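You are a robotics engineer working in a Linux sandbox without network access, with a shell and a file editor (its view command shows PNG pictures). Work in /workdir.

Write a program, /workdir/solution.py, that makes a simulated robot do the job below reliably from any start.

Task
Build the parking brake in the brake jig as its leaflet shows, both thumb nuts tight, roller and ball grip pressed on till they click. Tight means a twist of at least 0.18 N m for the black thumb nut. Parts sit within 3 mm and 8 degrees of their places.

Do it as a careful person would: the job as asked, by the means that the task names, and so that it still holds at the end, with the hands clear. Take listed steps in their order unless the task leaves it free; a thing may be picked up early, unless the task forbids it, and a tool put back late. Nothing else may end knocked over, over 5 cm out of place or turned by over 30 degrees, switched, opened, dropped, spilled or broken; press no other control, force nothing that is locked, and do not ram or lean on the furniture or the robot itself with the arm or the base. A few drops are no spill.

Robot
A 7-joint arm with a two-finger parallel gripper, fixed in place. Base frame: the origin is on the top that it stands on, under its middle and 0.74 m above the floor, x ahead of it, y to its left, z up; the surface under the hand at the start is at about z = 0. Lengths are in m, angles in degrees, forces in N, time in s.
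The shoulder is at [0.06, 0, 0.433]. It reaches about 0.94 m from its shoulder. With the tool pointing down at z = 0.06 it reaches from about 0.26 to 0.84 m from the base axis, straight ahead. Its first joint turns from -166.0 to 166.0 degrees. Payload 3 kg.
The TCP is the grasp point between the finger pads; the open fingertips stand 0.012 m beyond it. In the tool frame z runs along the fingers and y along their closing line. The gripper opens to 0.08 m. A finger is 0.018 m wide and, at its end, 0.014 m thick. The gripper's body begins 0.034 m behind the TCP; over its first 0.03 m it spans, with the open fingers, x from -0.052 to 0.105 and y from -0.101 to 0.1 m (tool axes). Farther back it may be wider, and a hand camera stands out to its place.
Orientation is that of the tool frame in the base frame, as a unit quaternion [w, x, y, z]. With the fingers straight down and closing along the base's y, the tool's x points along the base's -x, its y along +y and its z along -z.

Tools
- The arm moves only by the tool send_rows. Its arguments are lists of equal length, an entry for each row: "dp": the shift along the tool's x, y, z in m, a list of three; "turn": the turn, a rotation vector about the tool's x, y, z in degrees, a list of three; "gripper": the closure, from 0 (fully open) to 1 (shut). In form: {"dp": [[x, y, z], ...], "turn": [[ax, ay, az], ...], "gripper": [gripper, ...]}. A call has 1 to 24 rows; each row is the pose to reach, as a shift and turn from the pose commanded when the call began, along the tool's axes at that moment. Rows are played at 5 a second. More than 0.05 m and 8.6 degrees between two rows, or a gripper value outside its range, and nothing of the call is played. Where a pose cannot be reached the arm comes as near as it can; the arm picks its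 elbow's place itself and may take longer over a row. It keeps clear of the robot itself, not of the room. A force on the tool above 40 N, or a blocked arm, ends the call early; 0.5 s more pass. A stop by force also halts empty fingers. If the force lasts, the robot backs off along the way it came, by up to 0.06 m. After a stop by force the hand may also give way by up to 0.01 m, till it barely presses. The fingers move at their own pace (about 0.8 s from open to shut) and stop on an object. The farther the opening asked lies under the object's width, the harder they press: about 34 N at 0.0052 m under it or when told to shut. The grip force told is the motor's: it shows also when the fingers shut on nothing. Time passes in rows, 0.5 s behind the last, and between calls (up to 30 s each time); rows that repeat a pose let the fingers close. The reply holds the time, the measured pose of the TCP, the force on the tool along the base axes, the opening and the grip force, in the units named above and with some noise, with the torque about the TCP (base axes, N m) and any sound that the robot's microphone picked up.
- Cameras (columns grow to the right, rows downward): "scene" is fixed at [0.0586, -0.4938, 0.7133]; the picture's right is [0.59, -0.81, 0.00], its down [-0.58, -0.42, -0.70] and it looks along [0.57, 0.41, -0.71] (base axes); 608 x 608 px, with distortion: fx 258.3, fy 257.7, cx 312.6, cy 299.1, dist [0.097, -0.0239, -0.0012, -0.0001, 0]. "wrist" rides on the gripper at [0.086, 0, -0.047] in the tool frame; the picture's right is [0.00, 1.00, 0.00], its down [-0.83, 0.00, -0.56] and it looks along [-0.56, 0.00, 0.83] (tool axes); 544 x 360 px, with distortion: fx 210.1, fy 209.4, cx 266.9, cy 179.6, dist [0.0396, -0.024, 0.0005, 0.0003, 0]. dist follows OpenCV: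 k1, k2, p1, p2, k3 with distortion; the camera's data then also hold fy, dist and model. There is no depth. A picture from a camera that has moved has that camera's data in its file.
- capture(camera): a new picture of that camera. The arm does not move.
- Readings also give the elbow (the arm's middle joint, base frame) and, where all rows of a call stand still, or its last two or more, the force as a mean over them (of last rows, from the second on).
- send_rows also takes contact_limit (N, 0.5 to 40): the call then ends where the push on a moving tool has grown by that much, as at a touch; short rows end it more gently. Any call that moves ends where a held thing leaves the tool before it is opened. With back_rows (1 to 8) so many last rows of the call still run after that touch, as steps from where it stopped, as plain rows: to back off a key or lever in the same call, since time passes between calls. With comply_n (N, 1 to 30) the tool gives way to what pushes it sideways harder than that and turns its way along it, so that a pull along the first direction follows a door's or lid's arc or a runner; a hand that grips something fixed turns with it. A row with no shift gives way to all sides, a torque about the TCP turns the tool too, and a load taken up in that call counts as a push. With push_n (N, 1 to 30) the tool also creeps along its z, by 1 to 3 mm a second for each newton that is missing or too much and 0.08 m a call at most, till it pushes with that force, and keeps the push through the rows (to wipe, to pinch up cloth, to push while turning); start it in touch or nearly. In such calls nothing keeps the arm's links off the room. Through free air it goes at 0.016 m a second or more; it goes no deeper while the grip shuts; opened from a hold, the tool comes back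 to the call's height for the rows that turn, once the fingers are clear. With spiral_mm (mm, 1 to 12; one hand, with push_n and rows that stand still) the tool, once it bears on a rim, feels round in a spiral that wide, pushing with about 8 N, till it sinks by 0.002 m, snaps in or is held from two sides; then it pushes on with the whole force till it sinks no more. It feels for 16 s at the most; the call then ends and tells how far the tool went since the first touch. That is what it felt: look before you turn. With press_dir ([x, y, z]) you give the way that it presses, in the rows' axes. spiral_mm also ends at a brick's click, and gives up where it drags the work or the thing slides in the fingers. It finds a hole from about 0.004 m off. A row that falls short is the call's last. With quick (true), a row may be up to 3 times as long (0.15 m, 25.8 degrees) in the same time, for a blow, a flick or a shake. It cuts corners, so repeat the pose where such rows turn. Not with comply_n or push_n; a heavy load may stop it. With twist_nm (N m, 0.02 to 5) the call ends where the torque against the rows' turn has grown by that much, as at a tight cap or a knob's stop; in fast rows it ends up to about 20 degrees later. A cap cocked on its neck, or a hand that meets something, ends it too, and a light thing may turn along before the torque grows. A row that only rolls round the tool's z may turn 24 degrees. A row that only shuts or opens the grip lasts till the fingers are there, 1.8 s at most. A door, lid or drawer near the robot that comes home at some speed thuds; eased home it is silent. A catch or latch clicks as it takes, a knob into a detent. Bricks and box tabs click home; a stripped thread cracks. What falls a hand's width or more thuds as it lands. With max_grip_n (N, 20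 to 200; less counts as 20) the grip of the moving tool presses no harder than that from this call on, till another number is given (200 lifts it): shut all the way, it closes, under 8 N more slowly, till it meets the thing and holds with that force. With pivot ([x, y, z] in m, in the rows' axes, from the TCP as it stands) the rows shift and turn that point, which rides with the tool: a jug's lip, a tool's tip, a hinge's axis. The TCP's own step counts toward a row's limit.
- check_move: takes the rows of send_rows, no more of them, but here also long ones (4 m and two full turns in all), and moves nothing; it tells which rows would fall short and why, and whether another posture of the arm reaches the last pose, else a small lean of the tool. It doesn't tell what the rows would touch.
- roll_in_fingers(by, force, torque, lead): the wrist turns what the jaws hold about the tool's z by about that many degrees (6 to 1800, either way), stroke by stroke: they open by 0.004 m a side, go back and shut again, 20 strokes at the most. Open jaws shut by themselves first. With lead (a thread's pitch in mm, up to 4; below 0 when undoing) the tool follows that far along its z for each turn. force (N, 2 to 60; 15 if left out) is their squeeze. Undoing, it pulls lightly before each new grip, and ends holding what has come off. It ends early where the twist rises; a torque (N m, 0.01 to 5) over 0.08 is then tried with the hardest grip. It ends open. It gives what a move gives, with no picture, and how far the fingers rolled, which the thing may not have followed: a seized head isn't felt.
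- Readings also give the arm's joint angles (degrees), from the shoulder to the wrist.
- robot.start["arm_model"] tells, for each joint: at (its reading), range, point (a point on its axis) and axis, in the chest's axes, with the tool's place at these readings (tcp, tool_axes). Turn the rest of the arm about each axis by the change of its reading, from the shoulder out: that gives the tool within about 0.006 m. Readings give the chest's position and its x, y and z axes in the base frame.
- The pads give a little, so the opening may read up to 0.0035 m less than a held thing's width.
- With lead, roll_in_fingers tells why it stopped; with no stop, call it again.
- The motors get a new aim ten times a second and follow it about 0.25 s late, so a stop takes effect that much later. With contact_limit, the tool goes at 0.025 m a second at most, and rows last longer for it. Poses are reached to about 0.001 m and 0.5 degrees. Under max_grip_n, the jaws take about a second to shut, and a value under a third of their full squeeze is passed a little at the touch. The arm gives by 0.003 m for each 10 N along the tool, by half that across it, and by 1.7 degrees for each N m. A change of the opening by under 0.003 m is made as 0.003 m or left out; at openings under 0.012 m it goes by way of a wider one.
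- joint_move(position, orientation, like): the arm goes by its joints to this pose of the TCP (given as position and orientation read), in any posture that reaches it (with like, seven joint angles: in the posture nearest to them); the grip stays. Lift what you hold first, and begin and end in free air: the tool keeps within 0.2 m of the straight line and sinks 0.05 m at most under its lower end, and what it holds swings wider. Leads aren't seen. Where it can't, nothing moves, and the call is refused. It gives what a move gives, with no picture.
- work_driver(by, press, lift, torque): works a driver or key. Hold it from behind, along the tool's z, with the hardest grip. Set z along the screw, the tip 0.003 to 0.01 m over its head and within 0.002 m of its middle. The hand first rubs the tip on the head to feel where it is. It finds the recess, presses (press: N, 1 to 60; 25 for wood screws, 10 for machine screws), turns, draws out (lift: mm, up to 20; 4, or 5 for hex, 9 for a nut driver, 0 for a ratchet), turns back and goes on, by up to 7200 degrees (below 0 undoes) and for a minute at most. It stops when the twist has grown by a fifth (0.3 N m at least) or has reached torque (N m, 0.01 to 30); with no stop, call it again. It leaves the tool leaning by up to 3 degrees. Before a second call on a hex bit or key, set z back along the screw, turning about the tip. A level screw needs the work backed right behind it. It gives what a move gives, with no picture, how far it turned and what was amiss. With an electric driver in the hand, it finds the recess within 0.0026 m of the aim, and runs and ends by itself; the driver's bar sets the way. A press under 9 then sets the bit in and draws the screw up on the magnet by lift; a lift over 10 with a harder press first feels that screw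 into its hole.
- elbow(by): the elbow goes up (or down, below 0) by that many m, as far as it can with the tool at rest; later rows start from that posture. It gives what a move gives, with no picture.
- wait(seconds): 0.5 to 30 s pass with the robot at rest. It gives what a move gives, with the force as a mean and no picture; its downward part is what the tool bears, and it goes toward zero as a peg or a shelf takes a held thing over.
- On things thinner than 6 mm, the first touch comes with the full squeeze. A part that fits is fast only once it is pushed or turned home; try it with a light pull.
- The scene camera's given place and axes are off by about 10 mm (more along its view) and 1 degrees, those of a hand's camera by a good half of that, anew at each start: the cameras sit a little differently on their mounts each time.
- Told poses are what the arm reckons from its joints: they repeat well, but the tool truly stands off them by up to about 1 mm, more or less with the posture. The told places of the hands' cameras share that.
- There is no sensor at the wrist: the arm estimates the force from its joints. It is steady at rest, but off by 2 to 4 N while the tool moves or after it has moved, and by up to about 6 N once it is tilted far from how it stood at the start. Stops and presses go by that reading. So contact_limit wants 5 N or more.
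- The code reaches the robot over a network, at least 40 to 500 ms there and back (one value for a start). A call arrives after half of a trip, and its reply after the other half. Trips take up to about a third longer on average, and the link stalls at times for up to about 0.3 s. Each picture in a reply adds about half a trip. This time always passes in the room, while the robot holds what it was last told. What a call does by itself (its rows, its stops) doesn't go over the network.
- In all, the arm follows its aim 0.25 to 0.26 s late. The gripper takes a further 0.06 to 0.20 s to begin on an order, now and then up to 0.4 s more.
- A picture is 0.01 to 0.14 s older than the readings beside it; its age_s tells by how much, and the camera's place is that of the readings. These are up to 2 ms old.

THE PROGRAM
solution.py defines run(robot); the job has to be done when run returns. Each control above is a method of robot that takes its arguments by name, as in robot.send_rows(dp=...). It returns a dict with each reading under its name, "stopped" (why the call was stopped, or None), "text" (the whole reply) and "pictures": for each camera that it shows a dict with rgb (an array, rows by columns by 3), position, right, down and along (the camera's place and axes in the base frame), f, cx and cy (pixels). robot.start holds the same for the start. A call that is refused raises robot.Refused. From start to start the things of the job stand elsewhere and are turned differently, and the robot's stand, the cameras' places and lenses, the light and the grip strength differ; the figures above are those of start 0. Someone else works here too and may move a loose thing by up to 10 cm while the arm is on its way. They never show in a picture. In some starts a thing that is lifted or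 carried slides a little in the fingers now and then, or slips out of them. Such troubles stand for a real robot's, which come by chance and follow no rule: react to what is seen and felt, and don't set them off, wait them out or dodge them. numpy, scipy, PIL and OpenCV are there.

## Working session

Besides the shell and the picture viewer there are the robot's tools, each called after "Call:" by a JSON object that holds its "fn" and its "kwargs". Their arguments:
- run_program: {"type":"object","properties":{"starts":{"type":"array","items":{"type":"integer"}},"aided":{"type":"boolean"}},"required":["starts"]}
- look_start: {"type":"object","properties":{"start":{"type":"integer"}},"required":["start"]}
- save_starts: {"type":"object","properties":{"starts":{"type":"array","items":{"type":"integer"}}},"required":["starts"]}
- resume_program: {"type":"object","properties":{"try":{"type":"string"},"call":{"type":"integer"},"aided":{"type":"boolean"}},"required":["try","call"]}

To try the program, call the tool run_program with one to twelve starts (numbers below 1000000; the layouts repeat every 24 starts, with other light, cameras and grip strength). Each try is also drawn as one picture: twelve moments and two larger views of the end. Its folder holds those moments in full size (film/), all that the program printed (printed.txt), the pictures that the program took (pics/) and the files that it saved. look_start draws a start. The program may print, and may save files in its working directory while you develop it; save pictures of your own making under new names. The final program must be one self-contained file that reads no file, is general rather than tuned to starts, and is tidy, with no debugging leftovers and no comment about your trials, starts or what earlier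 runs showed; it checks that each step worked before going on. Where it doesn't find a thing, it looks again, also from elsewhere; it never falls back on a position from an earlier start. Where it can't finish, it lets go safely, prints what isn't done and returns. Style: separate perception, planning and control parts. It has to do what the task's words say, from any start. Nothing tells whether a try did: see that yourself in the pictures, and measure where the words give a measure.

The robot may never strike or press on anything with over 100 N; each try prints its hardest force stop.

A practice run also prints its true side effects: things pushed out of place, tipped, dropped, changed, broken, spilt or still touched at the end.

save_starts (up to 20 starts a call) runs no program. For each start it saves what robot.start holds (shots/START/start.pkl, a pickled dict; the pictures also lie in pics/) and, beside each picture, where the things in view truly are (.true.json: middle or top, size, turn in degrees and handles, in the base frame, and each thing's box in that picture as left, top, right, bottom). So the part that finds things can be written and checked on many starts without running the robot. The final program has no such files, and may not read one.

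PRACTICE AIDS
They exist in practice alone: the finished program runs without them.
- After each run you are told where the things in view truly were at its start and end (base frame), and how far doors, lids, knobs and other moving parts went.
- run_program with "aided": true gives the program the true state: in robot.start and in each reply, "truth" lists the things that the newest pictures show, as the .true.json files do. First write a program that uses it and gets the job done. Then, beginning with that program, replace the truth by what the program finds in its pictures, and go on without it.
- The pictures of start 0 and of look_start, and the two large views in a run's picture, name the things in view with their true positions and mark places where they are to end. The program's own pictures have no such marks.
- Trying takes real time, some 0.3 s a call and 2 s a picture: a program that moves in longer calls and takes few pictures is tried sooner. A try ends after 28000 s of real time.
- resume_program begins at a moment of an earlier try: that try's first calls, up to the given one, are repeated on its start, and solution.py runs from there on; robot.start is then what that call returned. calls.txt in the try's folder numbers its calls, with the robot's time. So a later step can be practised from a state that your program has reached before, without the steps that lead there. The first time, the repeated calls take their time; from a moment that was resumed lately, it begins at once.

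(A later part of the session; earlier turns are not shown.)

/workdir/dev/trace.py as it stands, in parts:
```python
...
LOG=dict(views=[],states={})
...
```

```bash
cd /workdir && cat dev/trace.py dev/e7.py dev/lib.py dev/p1.py dev/p2.py dev/mk.sh dev/fake.py
```

```text
# ---------------------------------------------------------------- dev tracing
import pickle, time, base64, zlib
np.set_printoptions(suppress=True, linewidth=200, precision=2)
TN={'mount':'studded brake mount','bush':'flanged bronze bush','lever':'long blue brake lever','shoe arm':'silver shoe arm','link':'orange toggle link','collar':'white nylon collar','cover':'grey brake cover','thumb nut':'black thumb nut','roller':'fluted shoe roller','ball grip':'red ball grip','first board':'first brake kitting board','second board':'second brake kitting board','leaflet':'brake leaflet'}
class Spy:
    def __init__(s, robot, n=0):
        s.r, s.n, s.start, s.Refused, s.truth, s.loud = robot, n, robot.start, robot.Refused, {}, False
    def __getattr__(s, name):
        def call(**a):
            s.n += 1; r = getattr(s.r, name)(**a)
            if name == 'capture': s.truth = r.get('truth') or []
            elif r.get('stopped') or s.loud or name == 'roll_in_fingers' or 'spiral_mm' in a or 'sound' in r['text']:
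                extra = ' / '.join(l for l in r['text'].split('\n') if l.split(':')[0] not in ('time','position','orientation','force','moment','finger_gap','gripper_force','joint angles','elbow','chest position','chest axes','truth'))
                print(f"    #{s.n} {name} {({k:v for k,v in a.items() if k not in ('dp','turn','gripper','position','orientation','like','press_dir')})} p{np.array(r['position'])*1000} F{np.array(r['force'])} M{np.array(r['moment'])} gap{r['finger_gap']*1000:.1f} {extra[:400]}")
            return r
        return call
def fmt(T): return f"{T[:3,3]*1000} rv{turn_vector(T[:3,:3]).round(1)}"
def state_of(job):
    S=job.station; w=job.world; things=[w.jig,w.leaflet]+w.boards+w.parts
    return dict(poses=[(t.pose,t.built) for t in things],bench=S.bench,mounting=S.mounting,spots=S.spots,held=w.parts.index(S.held) if S.held else None,held_at=S.held_at,width=job.handler.width,closure=job.arm.closure)
def restore(job,d):
    S=job.station; w=job.world
    for t,(p,b) in zip([w.jig,w.leaflet]+w.boards+w.parts,d['poses']): t.pose,t.built=p,b
    S.bench,S.mounting,S.spots,S.held_at,job.handler.width,job.arm.closure=d['bench'],d['mounting'],d['spots'],d['held_at'],d['width'],d['closure']
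    S.held=None if d['held'] is None else w.parts[d['held']]
LOG=dict(views=[],states={})
def traced(robot, n=0):
    spy=Spy(robot,n); job=Job(spy); S=job.station; tags=[]; g=globals()
    def wrap(obj,name,note=None,after=None,save=False):
        f=getattr(obj,name)
        def w(*a,**k):
            label=f"{name} {' '.join(getattr(x,'name','') for x in a if hasattr(x,'name'))}"
            if save: LOG['states'][spy.n]=state_of(job)
            if note: print(f"{'  '*min(len(tags),1)}#{spy.n} t{S.arm.reading['time']:.0f} cpu{time.process_time():.0f} {label}")
            tags.append(label)
            try: r=f(*a,**k)
            finally: tags.pop()
            if after: after(r,*a)
            return r
        setattr(obj,name,w)
    def terr(part):
        ts=[t for t in spy.truth if t['name']==TN[part.name]]
        if not ts or part.pose is None: return ''
        t=min(ts,key=lambda t:np.linalg.norm(part.centre-t['centre'])); return f"err{(part.centre-t['centre'])*1000} tilt {angle_between(part.pose[:3,2],EZ):.0f}/{t['tilt']}"
    def on_view(v): LOG['views'].append(dict(n=spy.n,tags=list(tags),gap=S.arm.gap,tool=S.arm.tool,truth=spy.truth,state={k:x for k,x in state_of(job).items() if k!='spots'}))
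    wrap(S,'view',after=on_view)
    wrap(S,'accept',after=lambda r,p,s: print(f"    {'saw' if r else 'MISSED'} {p.name} score {s.score if s else 0:.2f} {'' if not r else (apply(inverse(job.world.jig.pose),p.centre)*1000).round()} {terr(p)}"))
    for n_ in ('take_stock','find_again'): wrap(S,n_,True)
    wrap(S,'inspect'); wrap(S,'tell_ends')
    wrap(job,'build_in',True,save=True); wrap(job,'recover',True)
    wrap(job,'check',after=lambda r,p,s: print(f"    built {p.name} {fmt(inverse(p.kind.likeness_near(s.pose,p.pose))@p.pose)} {terr(p)}"))
    H=job.handler
    wrap(H,'take',True,save=True); wrap(H,'put_aside',True,save=True); wrap(H,'put_on',True,save=True)
    wrap(H,'line_up'); wrap(H,'slide_on',after=lambda r,T: print(f"    slide_on {r} off {(S.arm.tool[:3,3]-T[:3,3])*1000} F{S.arm.force}"))
    wrap(H.planner,'taking',after=lambda r,*a: print(f"    grip lean {lean_of(r[0].tool):.0f} ways {len(r[0].way)} w {r[1]*1000:.1f} cost {r[0].cost:.1f} q{r[0].joints.round()}" if r[0] else '    NO GRIP'))
    f0=g['seen_in_hand']
    def sih(kind,view,held_at,sure):
        r=f0(kind,view,held_at,sure); d=inverse(view.tool)@r.pose; c=kind.body.centre
        print(f"    #{spy.n} in hand share {r.share:.2f} moved {(apply(d,c)-apply(held_at,c))*1000} rv{turn_vector(d[:3,:3]@held_at[:3,:3].T).round(1)} gap {S.arm.gap*1000:.1f}"); return r
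    g['seen_in_hand']=sih
    f1=H.seen_seat
    def ss(seat,view):
        r=f1(seat,view); held=view.tool@S.held_at; print(f"      seat moved {(r[:3,3]-seat.pose[:3,3])*1000} part-seat {fmt(inverse(S.held.kind.likeness_near(r,held))@held)}"); return r
    H.seen_seat=ss
    return job,spy
def finish():
    pickle.dump(LOG,open('log.pkl','wb')); print('cpu',round(time.process_time()))
def run(robot):
    job,spy=traced(robot)
    try:
        job.station.take_stock()
        for seat in seats(job.world):
            if seat.name=='thumb nut': break
            job.persist(job.build_in,seat)
        LOG['states'][spy.n]=state_of(job); print('END',spy.n)
    except Exception:
        import traceback; print(traceback.format_exc()[-1500:])
    finish()
import sys,glob,pickle,time,os
sys.path[:0]=['/workdir/dev']
from util import *
_src=''.join(open(f).read() for f in sorted(glob.glob('/workdir/src/*.py')))
open('/workdir/dev/_all.py','w').write(_src)
from _all import *
np.set_printoptions(suppress=True,linewidth=170,precision=2)
def survey(s): return pickle.load(open(glob.glob(f'/workdir/runs/0[01][09]_start{s}/log.pkl')[0],'rb'))
def show(T): return f"{np.round(T[:3,3]*1000,2)} rv {np.round(turn_vector(T[:3,:3]),2)}"
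COL=dict(bench=(70,100,140),wood=(200,170,110),green=(0,130,0),blue=(0,0,255),red=(255,0,0),orange=(255,130,0),black=(0,0,0),grey=(255,255,255))
def classmap(v):
    L=np.stack([v.likeness(m) for m in COL]+[np.full(v.rgb.shape[:2],.3)],2)
    return (L/L.sum(2,keepdims=True))**2@np.array(list(COL.values())+[(255,0,255)])/((L/L.sum(2,keepdims=True))**2).sum(2,keepdims=True)
def draw(v,items,scale=4,margin=8,gain=1.5,crop=None,size=None,others=()):
    U=[]
    for body,T in items:
        idx=body.outline(apply(inverse(T),v.eye),3000)[0]; P=apply(T,body.edge_points[idx]); U.append(v.project(P)[0][v.sees(P,others)])
    U=np.vstack(U)
    if crop: x0,y0,x1,y1=crop
    elif not len(U): x0,y0,x1,y1=0,0,*v.rgb.shape[1::-1]
    else: x0,y0=np.maximum(U.min(0)-margin,0).astype(int); x1,y1=np.minimum(U.max(0)+margin,v.rgb.shape[1::-1]).astype(int)
    if size: scale=size/max(x1-x0,y1-y0)
    im=cv2.resize(bright(v.rgb[y0:y1,x0:x1],gain),None,fx=scale,fy=scale,interpolation=cv2.INTER_CUBIC); w=2 if scale>2.5 else 1
    for u in U:
        x,y=np.round((u-[x0,y0]+.5)*scale-.5-(w-1)/2).astype(int); im[max(y,0):max(y+w,0),max(x,0):max(x+w,0)]=(255,255,0)
    return im
def ray(v,u):
    K=np.array([[v.focal[0],0,v.centre[0]],[0,v.focal[1],v.centre[1]],[0,0,1]])
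    x=cv2.undistortPoints(np.array([[u]],float),K,v.distortion)[0,0]
    return v.eye,v.pose[:3,:3]@unit([x[0],x[1],1])
def tri(obs):
    A=np.zeros((3,3));b=np.zeros(3)
    for v,u in obs:
        o,d=ray(v,u); M=np.eye(3)-np.outer(d,d); A+=M; b+=M@o
    return np.linalg.solve(A,b)
def onplane(v,u,J,axis,val):
    o,d=ray(v,u); o=apply(inverse(J),o); d=d@J[:3,:3]; return (o+d*(val/1000-o[axis])/d[axis])*1000
def fit_dims(make,dims,groups,free,reaches=(2,1.5,1,1,1),dsig=1.5):
    """groups: [T,views,slack(,others)] one pose each"""
    d0=dict(dims); dims=dict(dims); nf=len(free); n=nf+6*len(groups); acc=np.zeros(n)
    L=np.diag(1/np.r_[[dsig]*nf,np.concatenate([g[2] for g in groups])]**2)
    for reach in reaches:
        so=make(dims); body=Body(so,surface_step=.05); D=[]
        for k in free:
            s2=make({**dims,k:dims[k]+0.02}); disp=np.zeros_like(body.edge_points)
            for j,(a,b) in enumerate(zip(so,s2)):
                sel=body.edge_solid==j
                if not sel.any() or (a.corners.shape==b.corners.shape and np.allclose(a.corners,b.corners,atol=1e-9)): continue
                N=body.edge_normals[sel]; P=body.edge_points[sel]; off=np.zeros((len(P),2))
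                for f in (0,1):
                    pl=b.planes[(N[:,f]@b.planes[:,:3].T).argmax(1)]; off[:,f]=-((P*pl[:,:3]).sum(1)+pl[:,3])
                    pl=a.planes[(N[:,f]@a.planes[:,:3].T).argmax(1)]; off[:,f]+=((P*pl[:,:3]).sum(1)+pl[:,3])
                disp[sel]=np.einsum('nij,nj->ni',np.linalg.pinv(N),off)/0.02
            D.append(disp)
        D=np.stack(D,1); from scipy.spatial import cKDTree; tree=cKDTree(body.edge_points); H=L.copy(); b=-L@acc
        for j,g in enumerate(groups):
            T=g[0]
            for v in g[1]:
                o=Outline(v,body,T,g[3] if len(g)>3 else (),2000)
                if not len(o.points): continue
                P,A,d,w,_=o.match(T,reach); J=np.zeros((len(P),n)); J[:,:nf]=np.einsum('nfi,ni->nf',D[tree.query(o.points)[1]],A@T[:3,:3])
                J[:,nf+6*j:nf+6*j+6]=motion_rates(P,A,T[:3,3]); H+=J.T@(J*w[:,None]); b+=J.T@(w*d)
        st=np.linalg.solve(H,b); acc+=st
        for k,x in zip(free,st): dims[k]+=x
        for j,g in enumerate(groups): g[0]=nudged(g[0],st[nf+6*j:nf+6*j+6],g[0][:3,3])
    print({k:round(float(dims[k]),2) for k in free})
    return dims,Body(make(dims),surface_step=.05)
TN={'mount':'studded brake mount','bush':'flanged bronze bush','lever':'long blue brake lever','shoe arm':'silver shoe arm','link':'orange toggle link','collar':'white nylon collar','cover':'grey brake cover','thumb nut':'black thumb nut','roller':'fluted shoe roller','ball grip':'red ball grip','first board':'first brake kitting board','second board':'second brake kitting board','leaflet':'brake leaflet'}
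def truth_of(L):
    d={}
    for l in L:
        for t in l['truth'] or []: d[t['name'],tuple(np.round(t['centre'],2))]=t
    return list(d.values())
def err(kind,T,truth):
    c=apply(T,kind.body.centre); ts=[t for t in truth if t['name']==TN[kind.name]]
    if not ts: return 999,0,0
    t=min(ts,key=lambda t:np.linalg.norm(c-t['centre'])); tilt=angle_between(T[:3,2],EZ)
    return np.linalg.norm(c-t['centre'])*1000,tilt,t['tilt']
def survey2(s):
    J,X,b,n,L=pickle.load(open(sorted(glob.glob(f'/workdir/runs/*_start{s}/log.pkl'))[-1],'rb'))
    vs=[View(l['pic'],b,X) for l in L]
    for v in vs: v.hand=fingers(v.told@inverse(CAMERA),.08)
    return J,vs,n,L

def fit_pose(body,frame,views,others=(),**o): return Fit([(body,frame)],views,others,**o).pose
def agreement(body,frame,views,others=()):
    f=Fit([(body,frame)],views,others,reaches=()); return f.share,f.shown
import json
def load_try(d):
    d=glob.glob(f'/workdir/runs/{d}*')[0]; G=pickle.load(open(d+'/log.pkl','rb')); G['dir']=d; return G
def view_of(G,m):
    if isinstance(m,int): m=next(x for x in G['views'] if x['n']==m)
    f=sorted(glob.glob(G['dir']+'/pics/*_wrist.png'),key=lambda f:int(f.split('/')[-1].split('_')[0]))[[x['n'] for x in G['views']].index(m['n'])-len(G['views'])][:-4]; p=json.load(open(f+'.json')); p['rgb']=cv2.imread(f+'.png')[...,::-1].copy()
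    v=View(p,m['state']['bench'],m['state']['mounting'] if m['n']>30 else G['views'][-1]['state']['mounting']); v.hand=fingers(v.tool,m['gap']); v.meta=m; return v
def world_from(st):
    w=World()
    for t,(p,b) in zip([w.jig,w.leaflet]+w.boards+w.parts,st['poses']): t.pose,t.built=p,b
    return w
"""offline planner test on detected worlds"""
from lib import *
def world_of(s):
    J,W=pickle.load(open(f'/workdir/dev/w{s}.pkl','rb')); w=World(); w.jig.pose=J
    for n,T in W:
        t=next(t for t in [w.leaflet]+w.boards+w.parts if t.kind.name==n and t.pose is None)
        t.pose=max(T@np.array(t.kind.flips),key=lambda F:F[2,2]) if t in w.parts else T
    return w
if __name__=='__main__':
  t0=time.time(); PL=None
  for s in map(int,sys.argv[1:]):
    w=world_of(s); st=pickle.load(open(f'/workdir/shots/{s%24}/start.pkl','rb')); pilot=Pilot(st)
    PL=PL or Planner(pilot); PL.pilot=pilot; q=np.array(st['joint angles']); t0=time.time(); msg=f'{s}({s%24}):'
    g=np.stack(np.meshgrid(np.arange(-.45,.45,.02),np.arange(-.33,-.13,.02)),-1).reshape(-1,2); spots=apply(w.jig.pose,np.c_[g,0*g[:,0]]); spots[:,2]=0
    def move(p,seat):
        global msg
        for k in range(4):
            r,wd=PL.taking(w,p,seat,q)
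            if r is None: msg+=f' {p.kind.name}:NOGRIP'; return False
            H=inverse(r.tool)@p.pose; room=Room(w.shapes([p])); tag=f'{lean_of(r.tool):.0f}'+(f'w{len(r.way)}' if len(r.way)>1 else '')
            r2,short=PL.seating(room,p,seat,H,wd) if seat else (None,0)
            if r2: msg+=f' {p.kind.name[:4]}[{tag}>{lean_of(r2.tool):.0f}{"s%d"%(short*1000) if short else ""} c{r.cost:.1f}]'; return True
            r2=PL.parking(room,p,H,wd,spots,r.joints)
            if r2 is None: msg+=f' {p.kind.name}:NOPARK'; return False
            p.pose=r2.tool@H; msg+=f' {p.kind.name[:4]}({tag}>P{lean_of(r2.tool):.0f} t{angle_between(p.pose[:3,2],EZ):.0f})'
            if angle_between(p.pose[:3,2],EZ)<22:
                p.pose=pose(p.pose[:3,3]*(1,1,0),align(p.pose[:3,2],EZ)@p.pose[:3,:3])
            if not seat: return True
    for p in w.loose():
        c=apply(inverse(w.jig.pose),apply(p.pose,p.body.corners))
        if np.any((abs(c[:,0])<.1)&(abs(c[:,1])<.088)) and p.kind.name!='mount': move(p,None)
    msg+=' |'
    for seat in seats(w):
        p=next((p for p in w.parts if p.kind.name==seat.name and not p.built))
        if p.pose is not None: move(p,seat)
        p.pose,p.built=seat.pose,True
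    print(msg,f't{time.time()-t0:.0f}',flush=True)
from p1 import *
s=int(sys.argv[1]); name=sys.argv[2]
w=world_of(s); st=pickle.load(open(f'/workdir/shots/{s%24}/start.pkl','rb')); pilot=Pilot(st); PL=Planner(pilot); q=np.array(st['joint angles']); K=pilot.kinematics
for p in [p for p in w.parts if p.kind.name==name]:
  print(name,show(p.pose),p.centre,'tilt',angle_between(p.pose[:3,2],EZ))
  g=PL.grips[name]; room=Room(w.shapes())
  for skew,spare in ((False,9*MM),(False,5*MM),(True,9*MM)):
    tools=p.kind.likenesses(p.pose)[:,None]@g.frames
    wanted=(lean_of(tools)<75)&(np.abs(tools[...,2,1])<.6)&(g.skew==skew)&(tools[...,2,3]>.008); idx,tools=np.nonzero(wanted)[1],tools[wanted]
    if not len(idx): continue
    free=room.for_hand(tools,g.widths[idx]+spare)>PL.SNUG; t=tools[free]; print(skew,spare,len(idx),free.sum())
    if not len(t): continue
    j,ok=K.solve(t); arm=room.for_arm(K,j); print('  ik',ok.sum(),'margin',(ok&(K.margin(j)>4)).sum(),'arm',(ok&(arm>0)).sum())
    seen=set()
    for k in np.argsort(lean_of(t)):
        key=tuple(np.round(t[k][:3,[0,2]].ravel(),2))
        if key not in seen and len(seen)<8: seen.add(key); print('   ',f'w{g.widths[idx][free][k]*1000:.0f}',t[k][:3,2],t[k][:3,0],j[k].round(),ok[k],round(arm[k]*1000))
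#!/bin/bash
# mk.sh main.py : build solution.py from src + a dev main
cd /workdir; cat src/*.py "$@" > solution.py; python3 -c "import ast;ast.parse(open('solution.py').read())"
"""kinematic stand-in for the robot (no pictures): catches crashes offline"""
from lib import *
class Fake:
    class Refused(Exception): pass
    def __init__(s,k):
        s.start=pickle.load(open(f'/workdir/shots/{k%24}/start.pkl','rb')); s.r=dict(s.start); s.K=Kinematics(s.start); s.n=0
    def _set(s,T,q):
        x,y,z,w=Rotation.from_matrix(T[:3,:3]).as_quat(); s.r={**s.r,'position':list(T[:3,3]),'orientation':[w,x,y,z],'joint angles':list(q)}; s.T=T; s.n+=1; return s.r
    def joint_move(s,position,orientation,like): return s._set(s.K.tool(np.array(like)),like)
    def wait(s,seconds): return s.r
    def capture(s,camera):
        C=s.T@CAMERA; return {'pictures':{'wrist':{**s.start['pictures']['wrist'],'position':C[:3,3],'right':C[:3,0],'down':C[:3,1],'along':C[:3,2]}}}
```

View /workdir/start0/pics/000_scene.png

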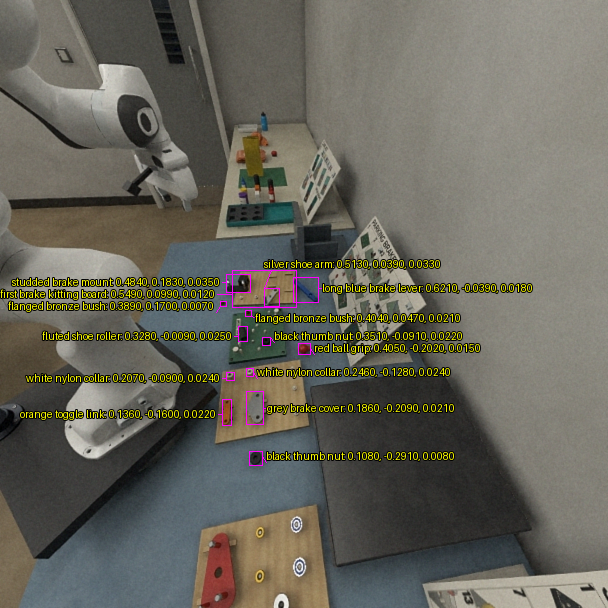

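```bash
cd /workdir && ls runs | tail -8 && ls runs/014_start5 | head && head -20 runs/014_start5/calls.txt && python3 - <<'E'
import json,glob
for s in range(24):
    t=json.load(open(glob.glob(f'shots/{s}/pics/*scene*.true.json')[0]))
    if s==0: print(json.dumps(t)[:3000])
E
```

```text
013_start67
013_start71
013_start74
013_start75
013_start79
013_start82
014_start12
014_start5
calls.txt
film
film.png
log.pkl
pics
printed.txt
solution.py
1 5.4 s joint_move
2 6.6 s wait
3 6.9 s capture
4 10.5 s joint_move
5 13.7 s joint_move
6 14.9 s wait
7 15.2 s capture
8 17.0 s joint_move
9 18.3 s wait
10 18.5 s capture
11 21.1 s joint_move
12 22.4 s wait
13 22.6 s capture
14 24.1 s joint_move
15 25.4 s wait
16 25.6 s capture
17 31.1 s joint_move
18 32.3 s wait
19 32.6 s capture
20 34.1 s joint_move
{"time_s": 0.0, "things": [{"name": "studded brake mount", "centre": [0.484, 0.183, 0.035], "size": [0.083, 0.064, 0.05], "yaw": -57.0, "tilt": 0, "foot_top_z": [0.01, 0.06], "box": [226, 274, 250, 292]}, {"name": "flanged bronze bush", "centre": [0.389, 0.17, 0.007], "size": [0.019, 0.019, 0.014], "yaw": 21.0, "tilt": 0, "foot_top_z": [0.0, 0.014], "box": [220, 301, 226, 306]}, {"name": "white nylon collar", "centre": [0.207, -0.09, 0.024], "size": [0.017, 0.017, 0.011], "yaw": -134.0, "tilt": 0, "foot_top_z": [0.018, 0.029], "box": [226, 372, 234, 380]}, {"name": "flanged bronze bush", "centre": [0.404, 0.047, 0.021], "size": [0.019, 0.019, 0.014], "yaw": -63.0, "tilt": 0, "foot_top_z": [0.014, 0.028], "box": [245, 310, 251, 316]}, {"name": "white nylon collar", "centre": [0.246, -0.128, 0.024], "size": [0.017, 0.017, 0.011], "yaw": -134.0, "tilt": 0, "foot_top_z": [0.018, 0.029], "box": [246, 368, 253, 376]}, {"name": "long blue brake lever", "centre": [0.621, -0.039, 0.018], "size":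 [0.141, 0.024, 0.024], "yaw": 77.0, "tilt": 7, "foot_top_z": [-0.001, 0.036], "box": [293, 277, 318, 302]}, {"name": "silver shoe arm", "centre": [0.513, 0.039, 0.033], "size": [0.093, 0.024, 0.046], "yaw": -166.0, "tilt": 0, "foot_top_z": [0.01, 0.056], "box": [264, 288, 279, 306]}, {"name": "orange toggle link", "centre": [0.136, -0.16, 0.022], "size": [0.062, 0.016, 0.007], "yaw": -134.0, "tilt": 0, "foot_top_z": [0.018, 0.025], "box": [222, 399, 231, 425]}, {"name": "grey brake cover", "centre": [0.186, -0.209, 0.021], "size": [0.082, 0.042, 0.006], "yaw": -134.0, "tilt": 0, "foot_top_z": [0.018, 0.024], "box": [246, 391, 263, 424]}, {"name": "black thumb nut", "centre": [0.351, -0.091, 0.022], "size": [0.025, 0.025, 0.016], "yaw": 147.0, "tilt": 0, "foot_top_z": [0.014, 0.03], "box": [262, 337, 270, 345]}, {"name": "black thumb nut", "centre": [0.108, -0.291, 0.008], "size": [0.025, 0.025, 0.016], "yaw": 74.0, "tilt": 0, "foot_top_z": [0.0, 0.016], "box": [249, 451, 262, 465]}, {"name": "red ball grip", "centre": [0.405, -0.202, 0.015], "size": [0.032, 0.03, 0.037], "yaw": -130.0, "tilt": 82, "foot_top_z": [-0.003, 0.032], "box": [298, 343, 310, 354]}, {"name": "fluted shoe roller", "centre": [0.328, -0.009, 0.025], "size": [0.022, 0.022, 0.046], "yaw": -125.0, "tilt": 89, "foot_top_z": [0.014, 0.036], "box": [238, 326, 247, 341]}, {"name": "first brake kitting board", "centre": [0.549, 0.099, 0.012], "size": [0.19, 0.23, 0.023], "yaw": -140.0, "tilt": 0, "foot_top_z": [0.0, 0.023], "box": [232, 270, 296, 307]}]}
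```

```bash
cd /workdir
python3 - <<'E'
import re
p='/workdir/dev/trace.py'; s=open(p).read()
s=s.replace("class Spy:","""import builtins
_TF=open('trace.txt','w'); BRIEF=[]
def print(*a):
    builtins.print(*a,file=_TF,flush=True); t=' '.join(map(str,a))
    if any(k in t for k in ('Trying again','Traceback','END','Not done','Done','NO GRIP','MISSED','!!')): builtins.print(t[:1500])
class Spy:""",1)
s=s.replace("""            if name == 'capture': s.truth = r.get('truth') or []
""","""            LOG['calls'].append(dict(n=s.n,name=name,a=a,r={k:v for k,v in r.items() if k not in ('pictures','truth')}))
            if name == 'capture': s.truth = r.get('truth') or []
""")
s=s.replace("LOG=dict(views=[],states={})","LOG=dict(views=[],states={},calls=[])")
s=s.replace("pickle.dump(LOG,open('log.pkl','wb')); print('cpu',round(time.process_time()))","pickle.dump(LOG,open('log.pkl','wb')); print('!! cpu',round(time.process_time()))")
open(p,'w').write(s)
E
dev/mk.sh dev/trace.py dev/e7.py; cd dev; (OMP_NUM_THREADS=1 timeout 570 python3 p1.py 24 25 29 31 34 > o1.txt 2>&1 &) ; OMP_NUM_THREADS=1 timeout 570 python3 p1.py 39 40 41 44 28 > o2.txt 2>&1; cat o1.txt o2.txt
```

```text
24(0): bush(0>P0 t0) roll(50>P40 t0) thum(0>P0 t0) | moun[0>0 c0.7] bush[0>0 c0.3] bush[0>0 c0.5] leve[5>0 c0.4] shoe[0>0 c2.0] link(30>P20 t10) link[10>10 c1.9] coll[10>10 c2.7] coll[10>10s4 c1.8] cove[24>20s4 c9.4] thum[0>0 c0.3] thum[0>0 c1.0] roll(10>P10 t0) roll(10>P10 t0) roll(10>P10 t0) roll(10>P10 t0) ball(25>P60 t0) ball[0>0 c0.1] t91
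25(1): roll(15>P0 t90) | moun[0>0 c0.7] bush[0>0 c0.2] bush[0>0 c0.4] leve[5>0 c0.4] shoe[11>0 c1.1] link(40w2>P25 t15) link[0>0 c1.8] coll[10>10 c2.6] coll[10>10 c1.6] cove(50>P25 t25) cove[5>20 c2.7] thum[0>0 c1.2] thum[0>0 c0.5] roll(30w3>P60 t0) roll[10>10 c1.5] ball(17>P20 t70) ball(30>P40 t0) ball[0>0 c0.2] t92
29(5): bush(20>P20 t0) shoe(20>P20 t0) | moun[15w2>0 c0.9] bush(0>P0 t0) bush(0>P0 t0) bush(0>P0 t0) bush(0>P0 t0) bush[0>0 c2.0] lever:NOPARK shoe arm:NOPARK link[10>10 c3.2] coll[0>0 c1.5] coll[0>0 c2.7] cove[6>0 c2.1] thum(30>P30 t0) thum[0>0 c1.5] thum(20>P20 t0) thum[0>0 c0.9] roll(48>P40 t0) roll[10>10 c1.7] ball(31>P50 t0) ball[0>0 c0.7] t80
31(7): roll(49>P40 t0) shoe(0>P0 t0) | moun[0>0 c0.6] bush[10>10 c1.4] bush[0>0 c0.3] leve[0>0 c0.3] shoe[0>0 c1.2] link(10>P10 t0) link[0>0 c1.7] coll(30>P28 t2) coll[0>0 c0.4] coll[10>10s2 c1.8] cove[4>0 c3.3] thum(19>P28 t52) thum[52>0 c4.9] thum[0>0 c0.3] roll[0>0 c1.1] ball(10>P0 t70) ball(40>P28 t2) ball[0>0 c0.2] t87
39(15): ball(24>P25 t75) bush(0>P0 t0) roll(51>P40 t0) thum(0>P0 t0) | moun[0>0 c0.6] bush[0>0 c0.4] bush[34>0 c1.0] leve[0>0 c0.3] shoe[0>0 c3.1] link:NOGRIP coll(50w2>P25 t25) coll[15>10 c1.8] coll[10>10 c2.9] cover:NOGRIP thum[0>0 c0.1] thum[0>0 c0.3] roll[0>0 c1.2] ball(20w3>P60 t0) ball[0>0 c0.2] t77
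40(16): ball(52w3>P28 t2) bush(0>P0 t0) | moun[0>0 c0.7] bush[0>0 c0.5] bush(0>P0 t0) bush(0>P0 t0) bush(0>P0 t0) bush(0>P0 t0) leve[1>0 c0.6] shoe[6>10 c1.8] link(30>P20 t10) link[10>10 c2.2] coll(30>P28 t2) coll[0>0 c0.8] coll[10>10s2 c3.4] cove(33>P20 t14) cove[0>0 c2.1] thum[0>0 c1.2] thumb nut:NOGRIP roller:NOGRIP ball[0>0 c0.3] t103
41(17): thum(10>P10 t0) thum(0>P0 t0) shoe(18>P0 t0) | moun[0>0 c0.6] bush[0>0 c0.2] bush[0>0 c0.3] leve[19>10 c2.2] shoe[0>0 c1.1] link(30>P0 t30) link(20>P10 t0) link[0>0 c1.7] coll[10>10 c2.8] coll[10>10 c2.0] cove[24>20s4 c7.7] thum[0>0 c0.2] thum[0>0 c0.4] roll(30>P60 t0) roll[10>10 c1.4] ball(43>P35 t5) ball[0>0 c0.1] t72
44(20): shoe(10>P10 t0) | moun[10>10 c6.7] bush[0>0 c0.3] bush[0>0 c0.5] leve[2>0 c0.9] shoe arm:NOPARK link(30w2>P20 t10) link[10>10 c1.9] coll[20>20 c3.7] coll[10>10 c1.8] cove[24>20s4 c8.6] thumb nut:NOGRIP thum[0>0 c1.1] roll(3>P0 t90) roll(50>P40 t0) roll(10>P10 t0) roll(10>P10 t0) ball(15>P0 t80) ball(50>P28 t2) ball[0>0 c0.1] t82
28(4): thum(0>P0 t0) shoe(10>P0 t0) | moun[9>0 c0.6] bush[0>0 c0.3] bush[0>0 c0.3] leve[0>0 c3.3] shoe[0>0 c1.1] link(40w2>P25 t15) link[0>0 c1.7] coll[10>10 c2.6] coll[10>10 c1.6] cover:NOGRIP thum[0>0 c2.7] thum[0>0 c0.4] roller:NOGRIP ball(23>P60 t0) ball[0>0 c0.2] t74
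```

Call:
{"fn": "run_program", "kwargs": {"starts": [12,13], "aided": true}}

```text
start 12: the program ran to its end; ended at 842 s after 439 calls; force stops 0; side effects: none; picture: runs/015_start12/film.png
truly, at the start (base frame, m): studded brake mount middle [0.243, 0.443, 0.025], turned 3.0 degrees; flanged bronze bush middle [0.309, 0.325, 0.007], turned -176.0 degrees; white nylon collar middle [0.558, 0.202, 0.024], turned -4.0 degrees; flanged bronze bush middle [0.318, 0.444, 0.007], turned 19.0 degrees; white nylon collar middle [0.562, 0.257, 0.024], turned -4.0 degrees; long blue brake lever middle [0.05, 0.312, 0.021], turned -51.0 degrees; silver shoe arm middle [0.44, 0.229, 0.037], turned -90.0 degrees; orange toggle link middle [0.658, 0.193, 0.022], turned -4.0 degrees; grey brake cover middle [0.662, 0.263, 0.021], turned -4.0 degrees; black thumb nut middle [0.768, 0.221, 0.008], turned 71.0 degrees; black thumb nut middle [0.347, 0.401, 0.008], turned 70.0 degrees; red ball grip middle [0.581, 0.477, 0.015], turned -157.0 degrees; fluted shoe roller middle [0.41, 0.122, 0.011], turned 17.0 degrees
truly, at the end (base frame, m): studded brake mount middle [0.439, 0.312, 0.039], turned 11.0 degrees; flanged bronze bush middle [0.467, 0.285, 0.029], turned -81.0 degrees; white nylon collar middle [0.558, 0.202, 0.024], turned -4.0 degrees; flanged bronze bush middle [0.415, 0.289, 0.029], turned -95.0 degrees; white nylon collar middle [0.562, 0.257, 0.024], turned -4.0 degrees; long blue brake lever middle [0.05, 0.312, 0.021], turned -51.0 degrees; silver shoe arm middle [0.499, 0.024, 0.023], turned -120.0 degrees; orange toggle link middle [0.658, 0.193, 0.022], turned -4.0 degrees; grey brake cover middle [0.662, 0.263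, 0.021], turned -4.0 degrees; black thumb nut middle [0.768, 0.221, 0.008], turned 71.0 degrees; black thumb nut middle [0.347, 0.401, 0.008], turned 70.0 degrees; red ball grip middle [0.581, 0.477, 0.015], turned -157.0 degrees; fluted shoe roller middle [0.41, 0.122, 0.011], turned 17.0 degrees; second brake kitting board middle [0.634, 0.285, 0.012], turned -4.0 degrees; first brake kitting board middle [0.149, 0.252, 0.012], turned -15.0 degrees; brake leaflet middle [0.415, 0.626, 0.133], turned -2.0 degrees
    MISSED shoe arm score 0.00  err[ 0.22 -0.12  0.23] tilt 0/0
    MISSED shoe arm score 0.00  
Trying again: the bush does not sit on its seat.
Trying again: the bush does not sit on its seat.
Trying again: the bush does not sit on its seat.
Trying again: the bush does not sit on its seat.
Traceback (most recent call last):
  File "solution.py", line 1996, in run
    job.persist(job.build_in,seat)
    ~~~~~~~~~~~^^^^^^^^^^^^^^^^^^^
  File "solution.py", line 1849, in persist
    raise Trouble('too many tries failed')
<run_path>.Trouble: too many tries failed

!! cpu 650

start 13: the program ran to its end; ended at 66 s after 50 calls; force stops 0; side effects: none; picture: runs/015_start13/film.png
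truly, at the start (base frame, m): studded brake mount middle [0.27, -0.012, 0.035], turned 55.0 degrees; flanged bronze bush middle [0.196, 0.086, 0.007], turned 41.0 degrees; white nylon collar middle [0.53, -0.403, 0.024], turned -10.0 degrees; flanged bronze bush middle [0.525, -0.06, 0.021], turned -106.0 degrees; white nylon collar middle [0.539, -0.349, 0.024], turned -10.0 degrees; long blue brake lever middle [0.527, 0.131, 0.018], turned -150.0 degrees; silver shoe arm middle [0.387, -0.186, 0.023], turned -103.0 degrees; orange toggle link middle [0.628, -0.422, 0.022], turned -10.0 degrees; grey brake cover middle [0.64, -0.353, 0.021], turned -10.0 degrees; black thumb nut middle [0.443, -0.017, 0.022], turned -79.0 degrees; black thumb nut middle [0.685, -0.066, 0.008], turned -153.0 degrees; red ball grip middle [0.509, -0.1, 0.031], turned -146.0 degrees; fluted shoe roller middle [0.612, -0.009, 0.011], turned -114.0 degrees; second brake kitting board middle [0.614, -0.328, 0.012], turned -10.0 degrees; first brake kitting board middle [0.346, 0.071, 0.012], turned -45.0 degrees
truly, at the end (base frame, m): studded brake mount middle [0.27, -0.012, 0.035], turned 55.0 degrees; flanged bronze bush middle [0.196, 0.086, 0.007], turned 41.0 degrees; white nylon collar middle [0.53, -0.403, 0.024], turned -10.0 degrees; flanged bronze bush middle [0.525, -0.06, 0.021], turned -106.0 degrees; white nylon collar middle [0.539, -0.349, 0.024], turned -10.0 degrees; long blue brake lever middle [0.527, 0.131, 0.018], turned -150.0 degrees; silver shoe arm middle [0.387, -0.186, 0.023], turned -103.0 degrees; orange toggle link middle [0.628, -0.422, 0.022], turned -10.0 degrees; grey brake cover middle [0.64, -0.353, 0.021], turned -10.0 degrees; black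 thumb nut middle [0.443, -0.017, 0.022], turned -79.0 degrees; black thumb nut middle [0.685, -0.066, 0.008], turned -153.0 degrees; red ball grip middle [0.509, -0.1, 0.031], turned -146.0 degrees; fluted shoe roller middle [0.612, -0.009, 0.011], turned -114.0 degrees; first brake kitting board middle [0.346, 0.071, 0.012], turned -45.0 degrees; brake leaflet middle [0.776, 0.158, 0.133], turned -42.0 degrees
Refused: it found no way there; nothing moved

The above exception was the direct cause of the following exception:

Traceback (most recent call last):
  File "solution.py", line 1993, in run
    job.station.take_stock()
    ~~~~~~~~~~~~~~~~~~~~~~^^
  File "solution.py", line 1958, in w
    try: r=f(*a,**k)
           ~^^^^^^^^
  File "solution.py", line 1605, in take_stock
    views = self.find_jig()[1:] + self.survey()
                                  ~~~~~~~~~~~^^
  File "solution.py", line 1600, in survey
    for view in self.look(apply(self.world.jig.pose, (x, y, 0.01)), (0.28, 0.33), (10, 25, 0, 35))]
                ~~~~~~~~~^^^^^^^^^^^^^^^^^^^^^^^^^^^^^^^^^^^^^^^^^^^^^^^^^^^^^^^^^^^^^^^^^^^^^^^^^
  File "solution.py", line 1573, in look
    if self.go(joints[best], room):
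       ~~~~~~~^^^^^^^^^^^^^^^^^^^^
  File "solution.py", line 1543, in go
    self.arm.swing(self.pilot.kinematics.tool(posture), posture)
    ~~~~~~~~~~~~~~^^^^^^^^^^^^^^^^^^^^^^^^^^^^^^^^^^^^^^^^^^^^^^
  File "solution.py", line 1508, in swing
    if self.call('joint_move', position=tool[:3, 3].tolist(), orientation=[w, x, y, z], like=joints.tolist())['stopped']:
       ~~~~~~~~~^^^^^^^^^^^^^^^^^^^^^^^^^^^^^^^^^^^^^^^^^^^^^^^^^^^^^^^^^^^^^^^^^^^^^^^^^^^^^^^^^^^^^^^^^^^^^
  File "solution.py", line 1474, in call
    raise Trouble(f'the robot refused a move ({refusal})') from refusal
<run_path>.Trouble: the robot refused a move (it found no way there; nothing moved)

!! cpu 6
```

```bash
cd /workdir; cut -c1-220 runs/015_start12/trace.txt | head -150
```

```text
#0 t0 cpu5 take_stock 
    saw link score 0.56 [238. -91.  22.] err[ 0.57 -0.05 -0.34] tilt 0/0
    saw cover score 0.61 [242. -19.  22.] err[1.08 1.75 0.76] tilt 0/0
    saw collar score 0.59 [137. -82.  24.] err[-0.41  0.17 -0.07] tilt 0/0
    saw collar score 0.54 [141. -27.  24.] err[-0.36  0.26 -0.07] tilt 0/0
    saw lever score 0.42 [-370.   25.   21.] err[0.87 0.96 0.62] tilt 14/14
    saw ball grip score 0.76 [161. 192.  17.] err[ 2.   -1.09  1.4 ] tilt 81/82
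    saw bush score 0.36 [-103.  158.    8.] err[ 1.07 -0.09  0.63] tilt 0/0
    saw bush score 0.36 [-113.   41.    6.] err[-0.48  1.6  -1.  ] tilt 0/0
    saw mount score 0.66 [-178.  157.   27.] err[0.69 0.36 1.68] tilt 0/0
    saw roller score 0.78 [ -10. -163.   12.] err[0.06 0.2  0.97] tilt 90/89
    saw thumb nut score 0.73 [-74. 116.   9.] err[0.99 0.64 0.76] tilt 0/0
    saw thumb nut score 0.75 [350. -62.   7.] err[ 2.62 -0.37 -1.57] tilt 0/0
    saw shoe arm score 0.52 [ 20. -56.  37.] err[ 0.22 -0.12  0.23] tilt 0/0
#98 t197 cpu512 build_in mount
  #98 t197 cpu512 take shoe arm
    MISSED shoe arm score 0.00  err[ 0.22 -0.12  0.23] tilt 0/0
  #98 t197 cpu557 find_again shoe arm
    MISSED shoe arm score 0.00  
    saw shoe arm score 0.55 [ 20. -55.  37.] err[0.32 0.65 0.12] tilt 0/0
    saw shoe arm score 0.50 [ 20. -56.  37.] err[0.12 0.51 0.42] tilt 0/0
    grip lean 0 ways 1 w 9.7 cost 8.3 q[ 27.  25.  -0. 148.   0.   7.  28.]
    #181 in hand share 0.47 moved [ 0.53  0.02 -1.4 ] rv[-0.1 -0.1 -0.3] gap 9.5
  #181 t356 cpu606 put_aside 
    #184 in hand share 0.44 moved [-0.19  0.09  0.09] rv[ 0.1  0.2 -0. ] gap 9.5
    #186 send_rows {'contact_limit': 7} p[481.4  -9.2  35.9] F[ 0.7 -0.3  0.8] M[ 0.1  -0.03  0.06] gap9.5 joints allow a turn about the tool's z of: [140.0, -290.0] / stopped in row 10: the force on the tool changed by 
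  #188 t371 cpu606 build_in mount
  #188 t371 cpu606 take mount mount
    saw mount score 0.67 [-179.  157.   25.] err[0.2  0.87 0.34] tilt 0/0
    grip lean 0 ways 1 w 36.3 cost 0.7 q[ 48.  36.  14. 131. -33.  16.  88.]
    #209 in hand share 0.54 moved [-0.16 -0.45 -0.97] rv[ 0.2 -0.  -0.2] gap 35.9
  #209 t410 cpu610 put_on mount
    #213 in hand share 0.32 moved [ 0.02  0.02 -0.41] rv[-0.5  0.8  0.2] gap 35.9
      seat moved [-0.86  0.02  1.59] part-seat [ 0.8   0.34 28.77] rv[ 0.3  0.5 -0.3]
    #216 in hand share 0.32 moved [-0.04  0.03 -0.06] rv[ 0.2 -0.1  0.2] gap 35.9
      seat moved [-0.93  0.2   2.07] part-seat [-0.19  0.52 11.95] rv[ 0.2 -0.1 -0.3]
    #219 in hand share 0.33 moved [-0.02 -0.06  0.02] rv[-0.1  0.   0. ] gap 35.9
      seat moved [-0.9   0.17  2.21] part-seat [ 0.05  0.08 12.5 ] rv[-0.3 -0.   0.2]
    #222 in hand share 0.30 moved [0.   0.   0.02] rv[-0.  -0.  -0.1] gap 35.9
      seat moved [-1.11  0.03  1.93] part-seat [ 0.06 -0.74 11.69] rv[ 0.2 -0.1  0.2]
    #225 in hand share 0.29 moved [ 0.01  0.04 -0.04] rv[0.1 0.  0. ] gap 35.9
      seat moved [-1.03 -0.04  1.98] part-seat [-0.44  0.49 12.92] rv[-0.3 -0.1 -0.3]
    slide_on True off [0.52 0.46 1.14] F[ 1.5 -0.4  2.5]
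    built mount [0.27 0.57 0.  ] rv[-0.  -0.   0.5] err[ 1.31  0.65 -0.13] tilt 0/0
#237 t442 cpu611 build_in bush
  #237 t442 cpu611 take bush bush
    saw bush score 0.59 [-103.  158.    6.] err[ 0.67  0.24 -0.96] tilt 0/0
    grip lean 0 ways 1 w 12.1 cost 0.2 q[ 58.  38.   1. 129.  -4.  13. -90.]
    #257 in hand share 0.46 moved [-2.05 -0.27 -0.49] rv[ 0.1 -0.3  0. ] gap 11.4
  #257 t480 cpu616 put_on bush
    #261 in hand share 0.61 moved [ 1.13 -0.08 -0.94] rv[-0.1 -0.3 -0. ] gap 11.4
      seat moved [-0.36 -0.53  1.19] part-seat [ 0.39 -0.05 61.73] rv[-0.5  0.5  0. ]
    #264 in hand share 0.46 moved [-0.47  0.04  0.53] rv[-0.   0.3  0. ] gap 11.4
      seat moved [-0.08 -0.4   1.46] part-seat [ 0.17  0.36 45.65] rv[-0.1 -0.2  0. ]
    #265 send_rows {'contact_limit': 7} p[411.2 288.9  79.7] F[ 0.9 -0.7  0. ] M[ 0.04 -0.06  0.05] gap11.4 joints allow a turn about the tool's z of: [160.0, -260.0] / stopped in row 5: the force on the tool changed by 
    #266 send_rows {'push_n': 8, 'spiral_mm': 3} p[412.4 289.4  37.6] F[ 0.9 -0.7  1.9] M[-0.07  0.05  0.04] gap11.4 mean force: [0.94, -0.05, 2.85] / joints allow a turn about the tool's z of: [160.0, -270.0] / the tool
    slide_on True off [ 1.41  0.41 -1.05] F[ 0.9 -0.7  1.9]
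    built bush [0. 0. 0.] rv[0. 0. 0.] err[ 1.01  1.42 -0.75] tilt 0/0
#273 t508 cpu616 build_in bush
  #273 t508 cpu616 take bush bush
    saw bush score 0.55 [-111.   39.    6.] err[ 0.99  0.37 -0.72] tilt 0/0
    grip lean 0 ways 1 w 12.1 cost 1.0 q[  51.   31.    0.  148.   -4.    1. -122.]
    #293 in hand share 0.67 moved [-2.39 -0.61 -1.66] rv[ 0.4 -4.5 -0.1] gap 11.4
  #293 t545 cpu620 put_on bush
    #297 in hand share 0.54 moved [0.01 0.08 0.74] rv[-0.3 10.  -0. ] gap 11.4
      seat moved [-1.18  0.43  1.37] part-seat [-1.72 -2.05 60.65] rv[-9.2 -4.1  0. ]
    #300 in hand share 0.52 moved [-0.35  0.1   0.21] rv[-0.1  0.1  0. ] gap 11.4
      seat moved [-0.95  0.97  1.32] part-seat [-1.09  0.93 45.26] rv[-0.1  0.3 -0. ]
    #303 in hand share 0.53 moved [0.01 0.07 0.08] rv[-0.   0.1  0. ] gap 11.4
      seat moved [-1.08  0.67  1.2 ] part-seat [ 0.31  0.38 45.28] rv[-0.1 -0.2  0. ]
    #306 in hand share 0.50 moved [-0.14 -0.18  0.03] rv[-0.   0.1  0. ] gap 11.4
      seat moved [-1.33  0.51  1.32] part-seat [-0.35 -0.19 45.66] rv[-0.1 -0.2 -0. ]
    #307 send_rows {'contact_limit': 7} p[468.8 293.8  68.9] F[ 0.5  0.  -0.6] M[-0.15  0.06  0.06] gap11.4 joints allow a turn about the tool's z of: [30.0, -360.0] / stopped in row 13: the force on the tool changed by 
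    #308 send_rows {'push_n': 8, 'spiral_mm': 3} p[467.3 294.5  37.9] F[ 1.6 -0.6  0.7] M[ 0.11 -0.05  0.02] gap11.4 mean force: [0.55, 0.26, 5.38] / joints allow a turn about the tool's z of: [30.0, -360.0] / the tool w
    slide_on True off [-1.05  0.56 -0.13] F[ 1.6 -0.6  0.7]
Trying again: the bush does not sit on its seat.
#315 t586 cpu621 recover 
#315 t586 cpu621 build_in bush
  #315 t586 cpu621 take bush bush
    saw bush score 0.37 [47. 10. 29.] err[ 1.2   0.31 -0.28] tilt 0/0
    grip lean 0 ways 1 w 12.1 cost 1.6 q[ 34.  33.   1. 133.  -3.  14. -58.]
    #334 in hand share 0.60 moved [-0.64  0.6  -0.03] rv[-0.   0.1  0. ] gap 11.4
  #334 t624 cpu630 put_on bush
    #337 in hand share 0.61 moved [-0.3  -0.22  0.23] rv[ 0. -0.  0.] gap 11.4
      seat moved [-0.5  -0.07  1.68] part-seat [ 0.16  1.84 60.84] rv[-0.3  0.2  0. ]
    #340 in hand share 0.61 moved [ 0.15  0.07 -0.03] rv[ 0.  0. -0.] gap 11.4
      seat moved [-0.68  0.08  1.7 ] part-seat [-0.04 -0.08 45.67] rv[ 0.1 -0.2  0. ]
    #341 send_rows {'contact_limit': 7} p[468.3 289.2  79.5] F[ 1.1  1.1 -1.8] M[ 0.02  0.   -0.01] gap11.4 joints allow a turn about the tool's z of: [230.0, -190.0] / stopped in row 5: the force on the tool changed by 
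    #342 send_rows {'push_n': 8, 'spiral_mm': 3} p[468.3 292.2  79.4] F[-0.5 -0.5  7.2] M[-0.11 -0.07 -0.01] gap11.4 mean force: [0.77, -0.06, 7.19] / joints allow a turn about the tool's z of: [230.0, -190.0] / the tool
    #343 send_rows {'push_n': 8, 'spiral_mm': 3} p[468.9 295.4  79.3] F[-0.5 -2.3  8.4] M[0.04 0.05 0.09] gap11.4 mean force: [0.52, 0.03, 7.13] / joints allow a turn about the tool's z of: [230.0, -190.0] / the tool wen
    #344 send_rows {'push_n': 8, 'spiral_mm': 3} p[469.2 297.7  37.5] F[1.6 1.2 1.4] M[-0.2   0.17 -0.01] gap11.4 mean force: [0.64, 0.05, 3.23] / joints allow a turn about the tool's z of: [230.0, -190.0] / the tool wen
    slide_on True off [ 0.51  8.27 -1.73] F[1.6 1.2 1.4]
Trying again: the bush does not sit on its seat.
#351 t683 cpu630 recover 
#351 t683 cpu630 build_in bush
  #351 t683 cpu630 take bush bush
    saw bush score 0.34 [49. 10. 30.] err[1.02 0.3  0.55] tilt 0/0
    grip lean 0 ways 1 w 12.1 cost 1.7 q[ 34.  33.   1. 132.  -2.  14. -70.]
    #370 in hand share 0.58 moved [-0.69 -0.64  0.54] rv[0.  0.1 0. ] gap 11.4
  #370 t719 cpu638 put_on bush
    #373 in hand share 0.62 moved [-0.7  -0.04  0.53] rv[ 0.1  0.  -0. ] gap 11.4
      seat moved [-0.5  -0.44  1.8 ] part-seat [-1.25  1.31 60.56] rv[-0.2 -0.  -0. ]
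    #376 in hand share 0.64 moved [-0.17  0.08  0.17] rv[ 0.   0.1 -0. ] gap 11.4
      seat moved [-0.44  0.09  1.39] part-seat [ 0.37 -0.44 45.36] rv[ 0.1 -0.2 -0. ]
    #379 in hand share 0.64 moved [-0.06 -0.01  0.03] rv[ 0.   0.1 -0. ] gap 11.4
      seat moved [-0.44  0.08  1.35] part-seat [ 0.31 -0.46 45.37] rv[ 0.2 -0.3  0. ]
    #382 in hand share 0.63 moved [ 0.08  0.08 -0.06] rv[ 0.  0. -0.] gap 11.4
      seat moved [-0.55 -0.14  1.3 ] part-seat [-0.47  0.65 45.4 ] rv[0.3 0.2 0. ]
    #385 in hand share 0.64 moved [ 0.13 -0.03 -0.07] rv[0. 0. 0.] gap 11.4
      seat moved [-0.4   0.07  1.11] part-seat [ 0.06 -0.33 46.25] rv[-0.2  0.3 -0. ]
    #386 send_rows {'contact_limit': 7} p[469.2 289.1  81. ] F[ 0.9  1.  -0.3] M[-0.08  0.02  0.1 ] gap11.4 joints allow a turn about the tool's z of: [240.0, -180.0] / stopped in row 6: the force on the tool changed by 
    #387 send_rows {'push_n': 8, 'spiral_mm': 3} p[468.9 284.4  38.7] F[ 1.1 -0.5  1.6] M[-0.1   0.14  0.11] gap11.4 mean force: [1.44, -0.43, 4.83] / joints allow a turn about the tool's z of: [240.0, -180.0] / the tool
    slide_on True off [ 0.03 -4.59 -1.26] F[ 1.1 -0.5  1.6]
Trying again: the bush does not sit on its seat.
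#394 t755 cpu639 recover 
#394 t755 cpu639 build_in bush
  #394 t755 cpu639 take bush bush
    saw bush score 0.42 [48. -0. 29.] err[0.36 0.78 0.34] tilt 0/1
    grip lean 0 ways 1 w 12.1 cost 0.2 q[ 34.  33.   1. 134.  -2.  14. -62.]
    #413 in hand share 0.59 moved [-1.2  -0.45  0.35] rv[0.  0.1 0. ] gap 11.4
  #413 t793 cpu648 put_on bush
    #416 in hand share 0.54 moved [-0.65  0.05  0.51] rv[-0.   0.1 -0. ] gap 11.4
      seat moved [-0.66 -0.02  1.3 ] part-seat [-0.91  0.81 60.92] rv[-0.  -0.2  0. ]
    #419 in hand share 0.60 moved [-0.05  0.19  0.06] rv[-0.   0.1 -0. ] gap 11.4
      seat moved [-0.56 -0.17  1.2 ] part-seat [-0.3  -0.5  45.96] rv[ 0.  -0.4  0. ]
    #422 in hand share 0.61 moved [-0.03 -0.13  0.03] rv[-0.   0.1  0. ] gap 11.4
      seat moved [-0.41 -0.18  1.65] part-seat [-0.19  0.55 44.43] rv[-0.   0.1 -0. ]
    #425 in hand share 0.62 moved [ 0.01  0.   -0.  ] rv[ 0.  0. -0.] gap 11.4
      seat moved [-0.46 -0.32  1.33] part-seat [ 0.67 -0.61 45.56] rv[0.1 0.  0. ]
    #428 in hand share 0.60 moved [ 0.04  0.05 -0.05] rv[-0. -0. -0.] gap 11.4
      seat moved [-0.32 -0.11  1.49] part-seat [-0.14  0.51 45.42] rv[ 0.   0.1 -0. ]
    #430 send_rows {'contact_limit': 7} p[468.7 289.6  80.8] F[ 0.   0.5 -0.1] M[-0.11  0.02  0.08] gap11.4 joints allow a turn about the tool's z of: [230.0, -190.0] / stopped in row 6: the force on the tool changed by 
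    #431 send_rows {'push_n': 8, 'spiral_mm': 3} p[469.2 287.9  78.7] F[ 2.8 -0.7  5.7] M[0.04 0.06 0.03] gap11.4 mean force: [0.71, -1.25, 7.04] / joints allow a turn about the tool's z of: [230.0, -190.0] / the tool we
    #432 send_rows {'push_n': 8, 'spiral_mm': 3} p[466.9 286.1  38.5] F[0.8 1.2 0.9] M[-0.33  0.09  0.29] gap11.4 mean force: [0.58, -0.16, 2.5] / joints allow a turn about the tool's z of: [230.0, -190.0] / the tool wen
    slide_on True off [-1.83 -3.02 -1.68] F[0.8 1.2 0.9]
Trying again: the bush does not sit on its seat.
#439 t842 cpu649 recover 
Traceback (most recent call last):
  File "solution.py", line 1996, in run
    job.persist(job.build_in,seat)
    ~~~~~~~~~~~^^^^^^^^^^^^^^^^^^^
  File "solution.py", line 1849, in persist
    raise Trouble('too many tries failed')
<run_path>.Trouble: too many tries failed

!! cpu 650
```

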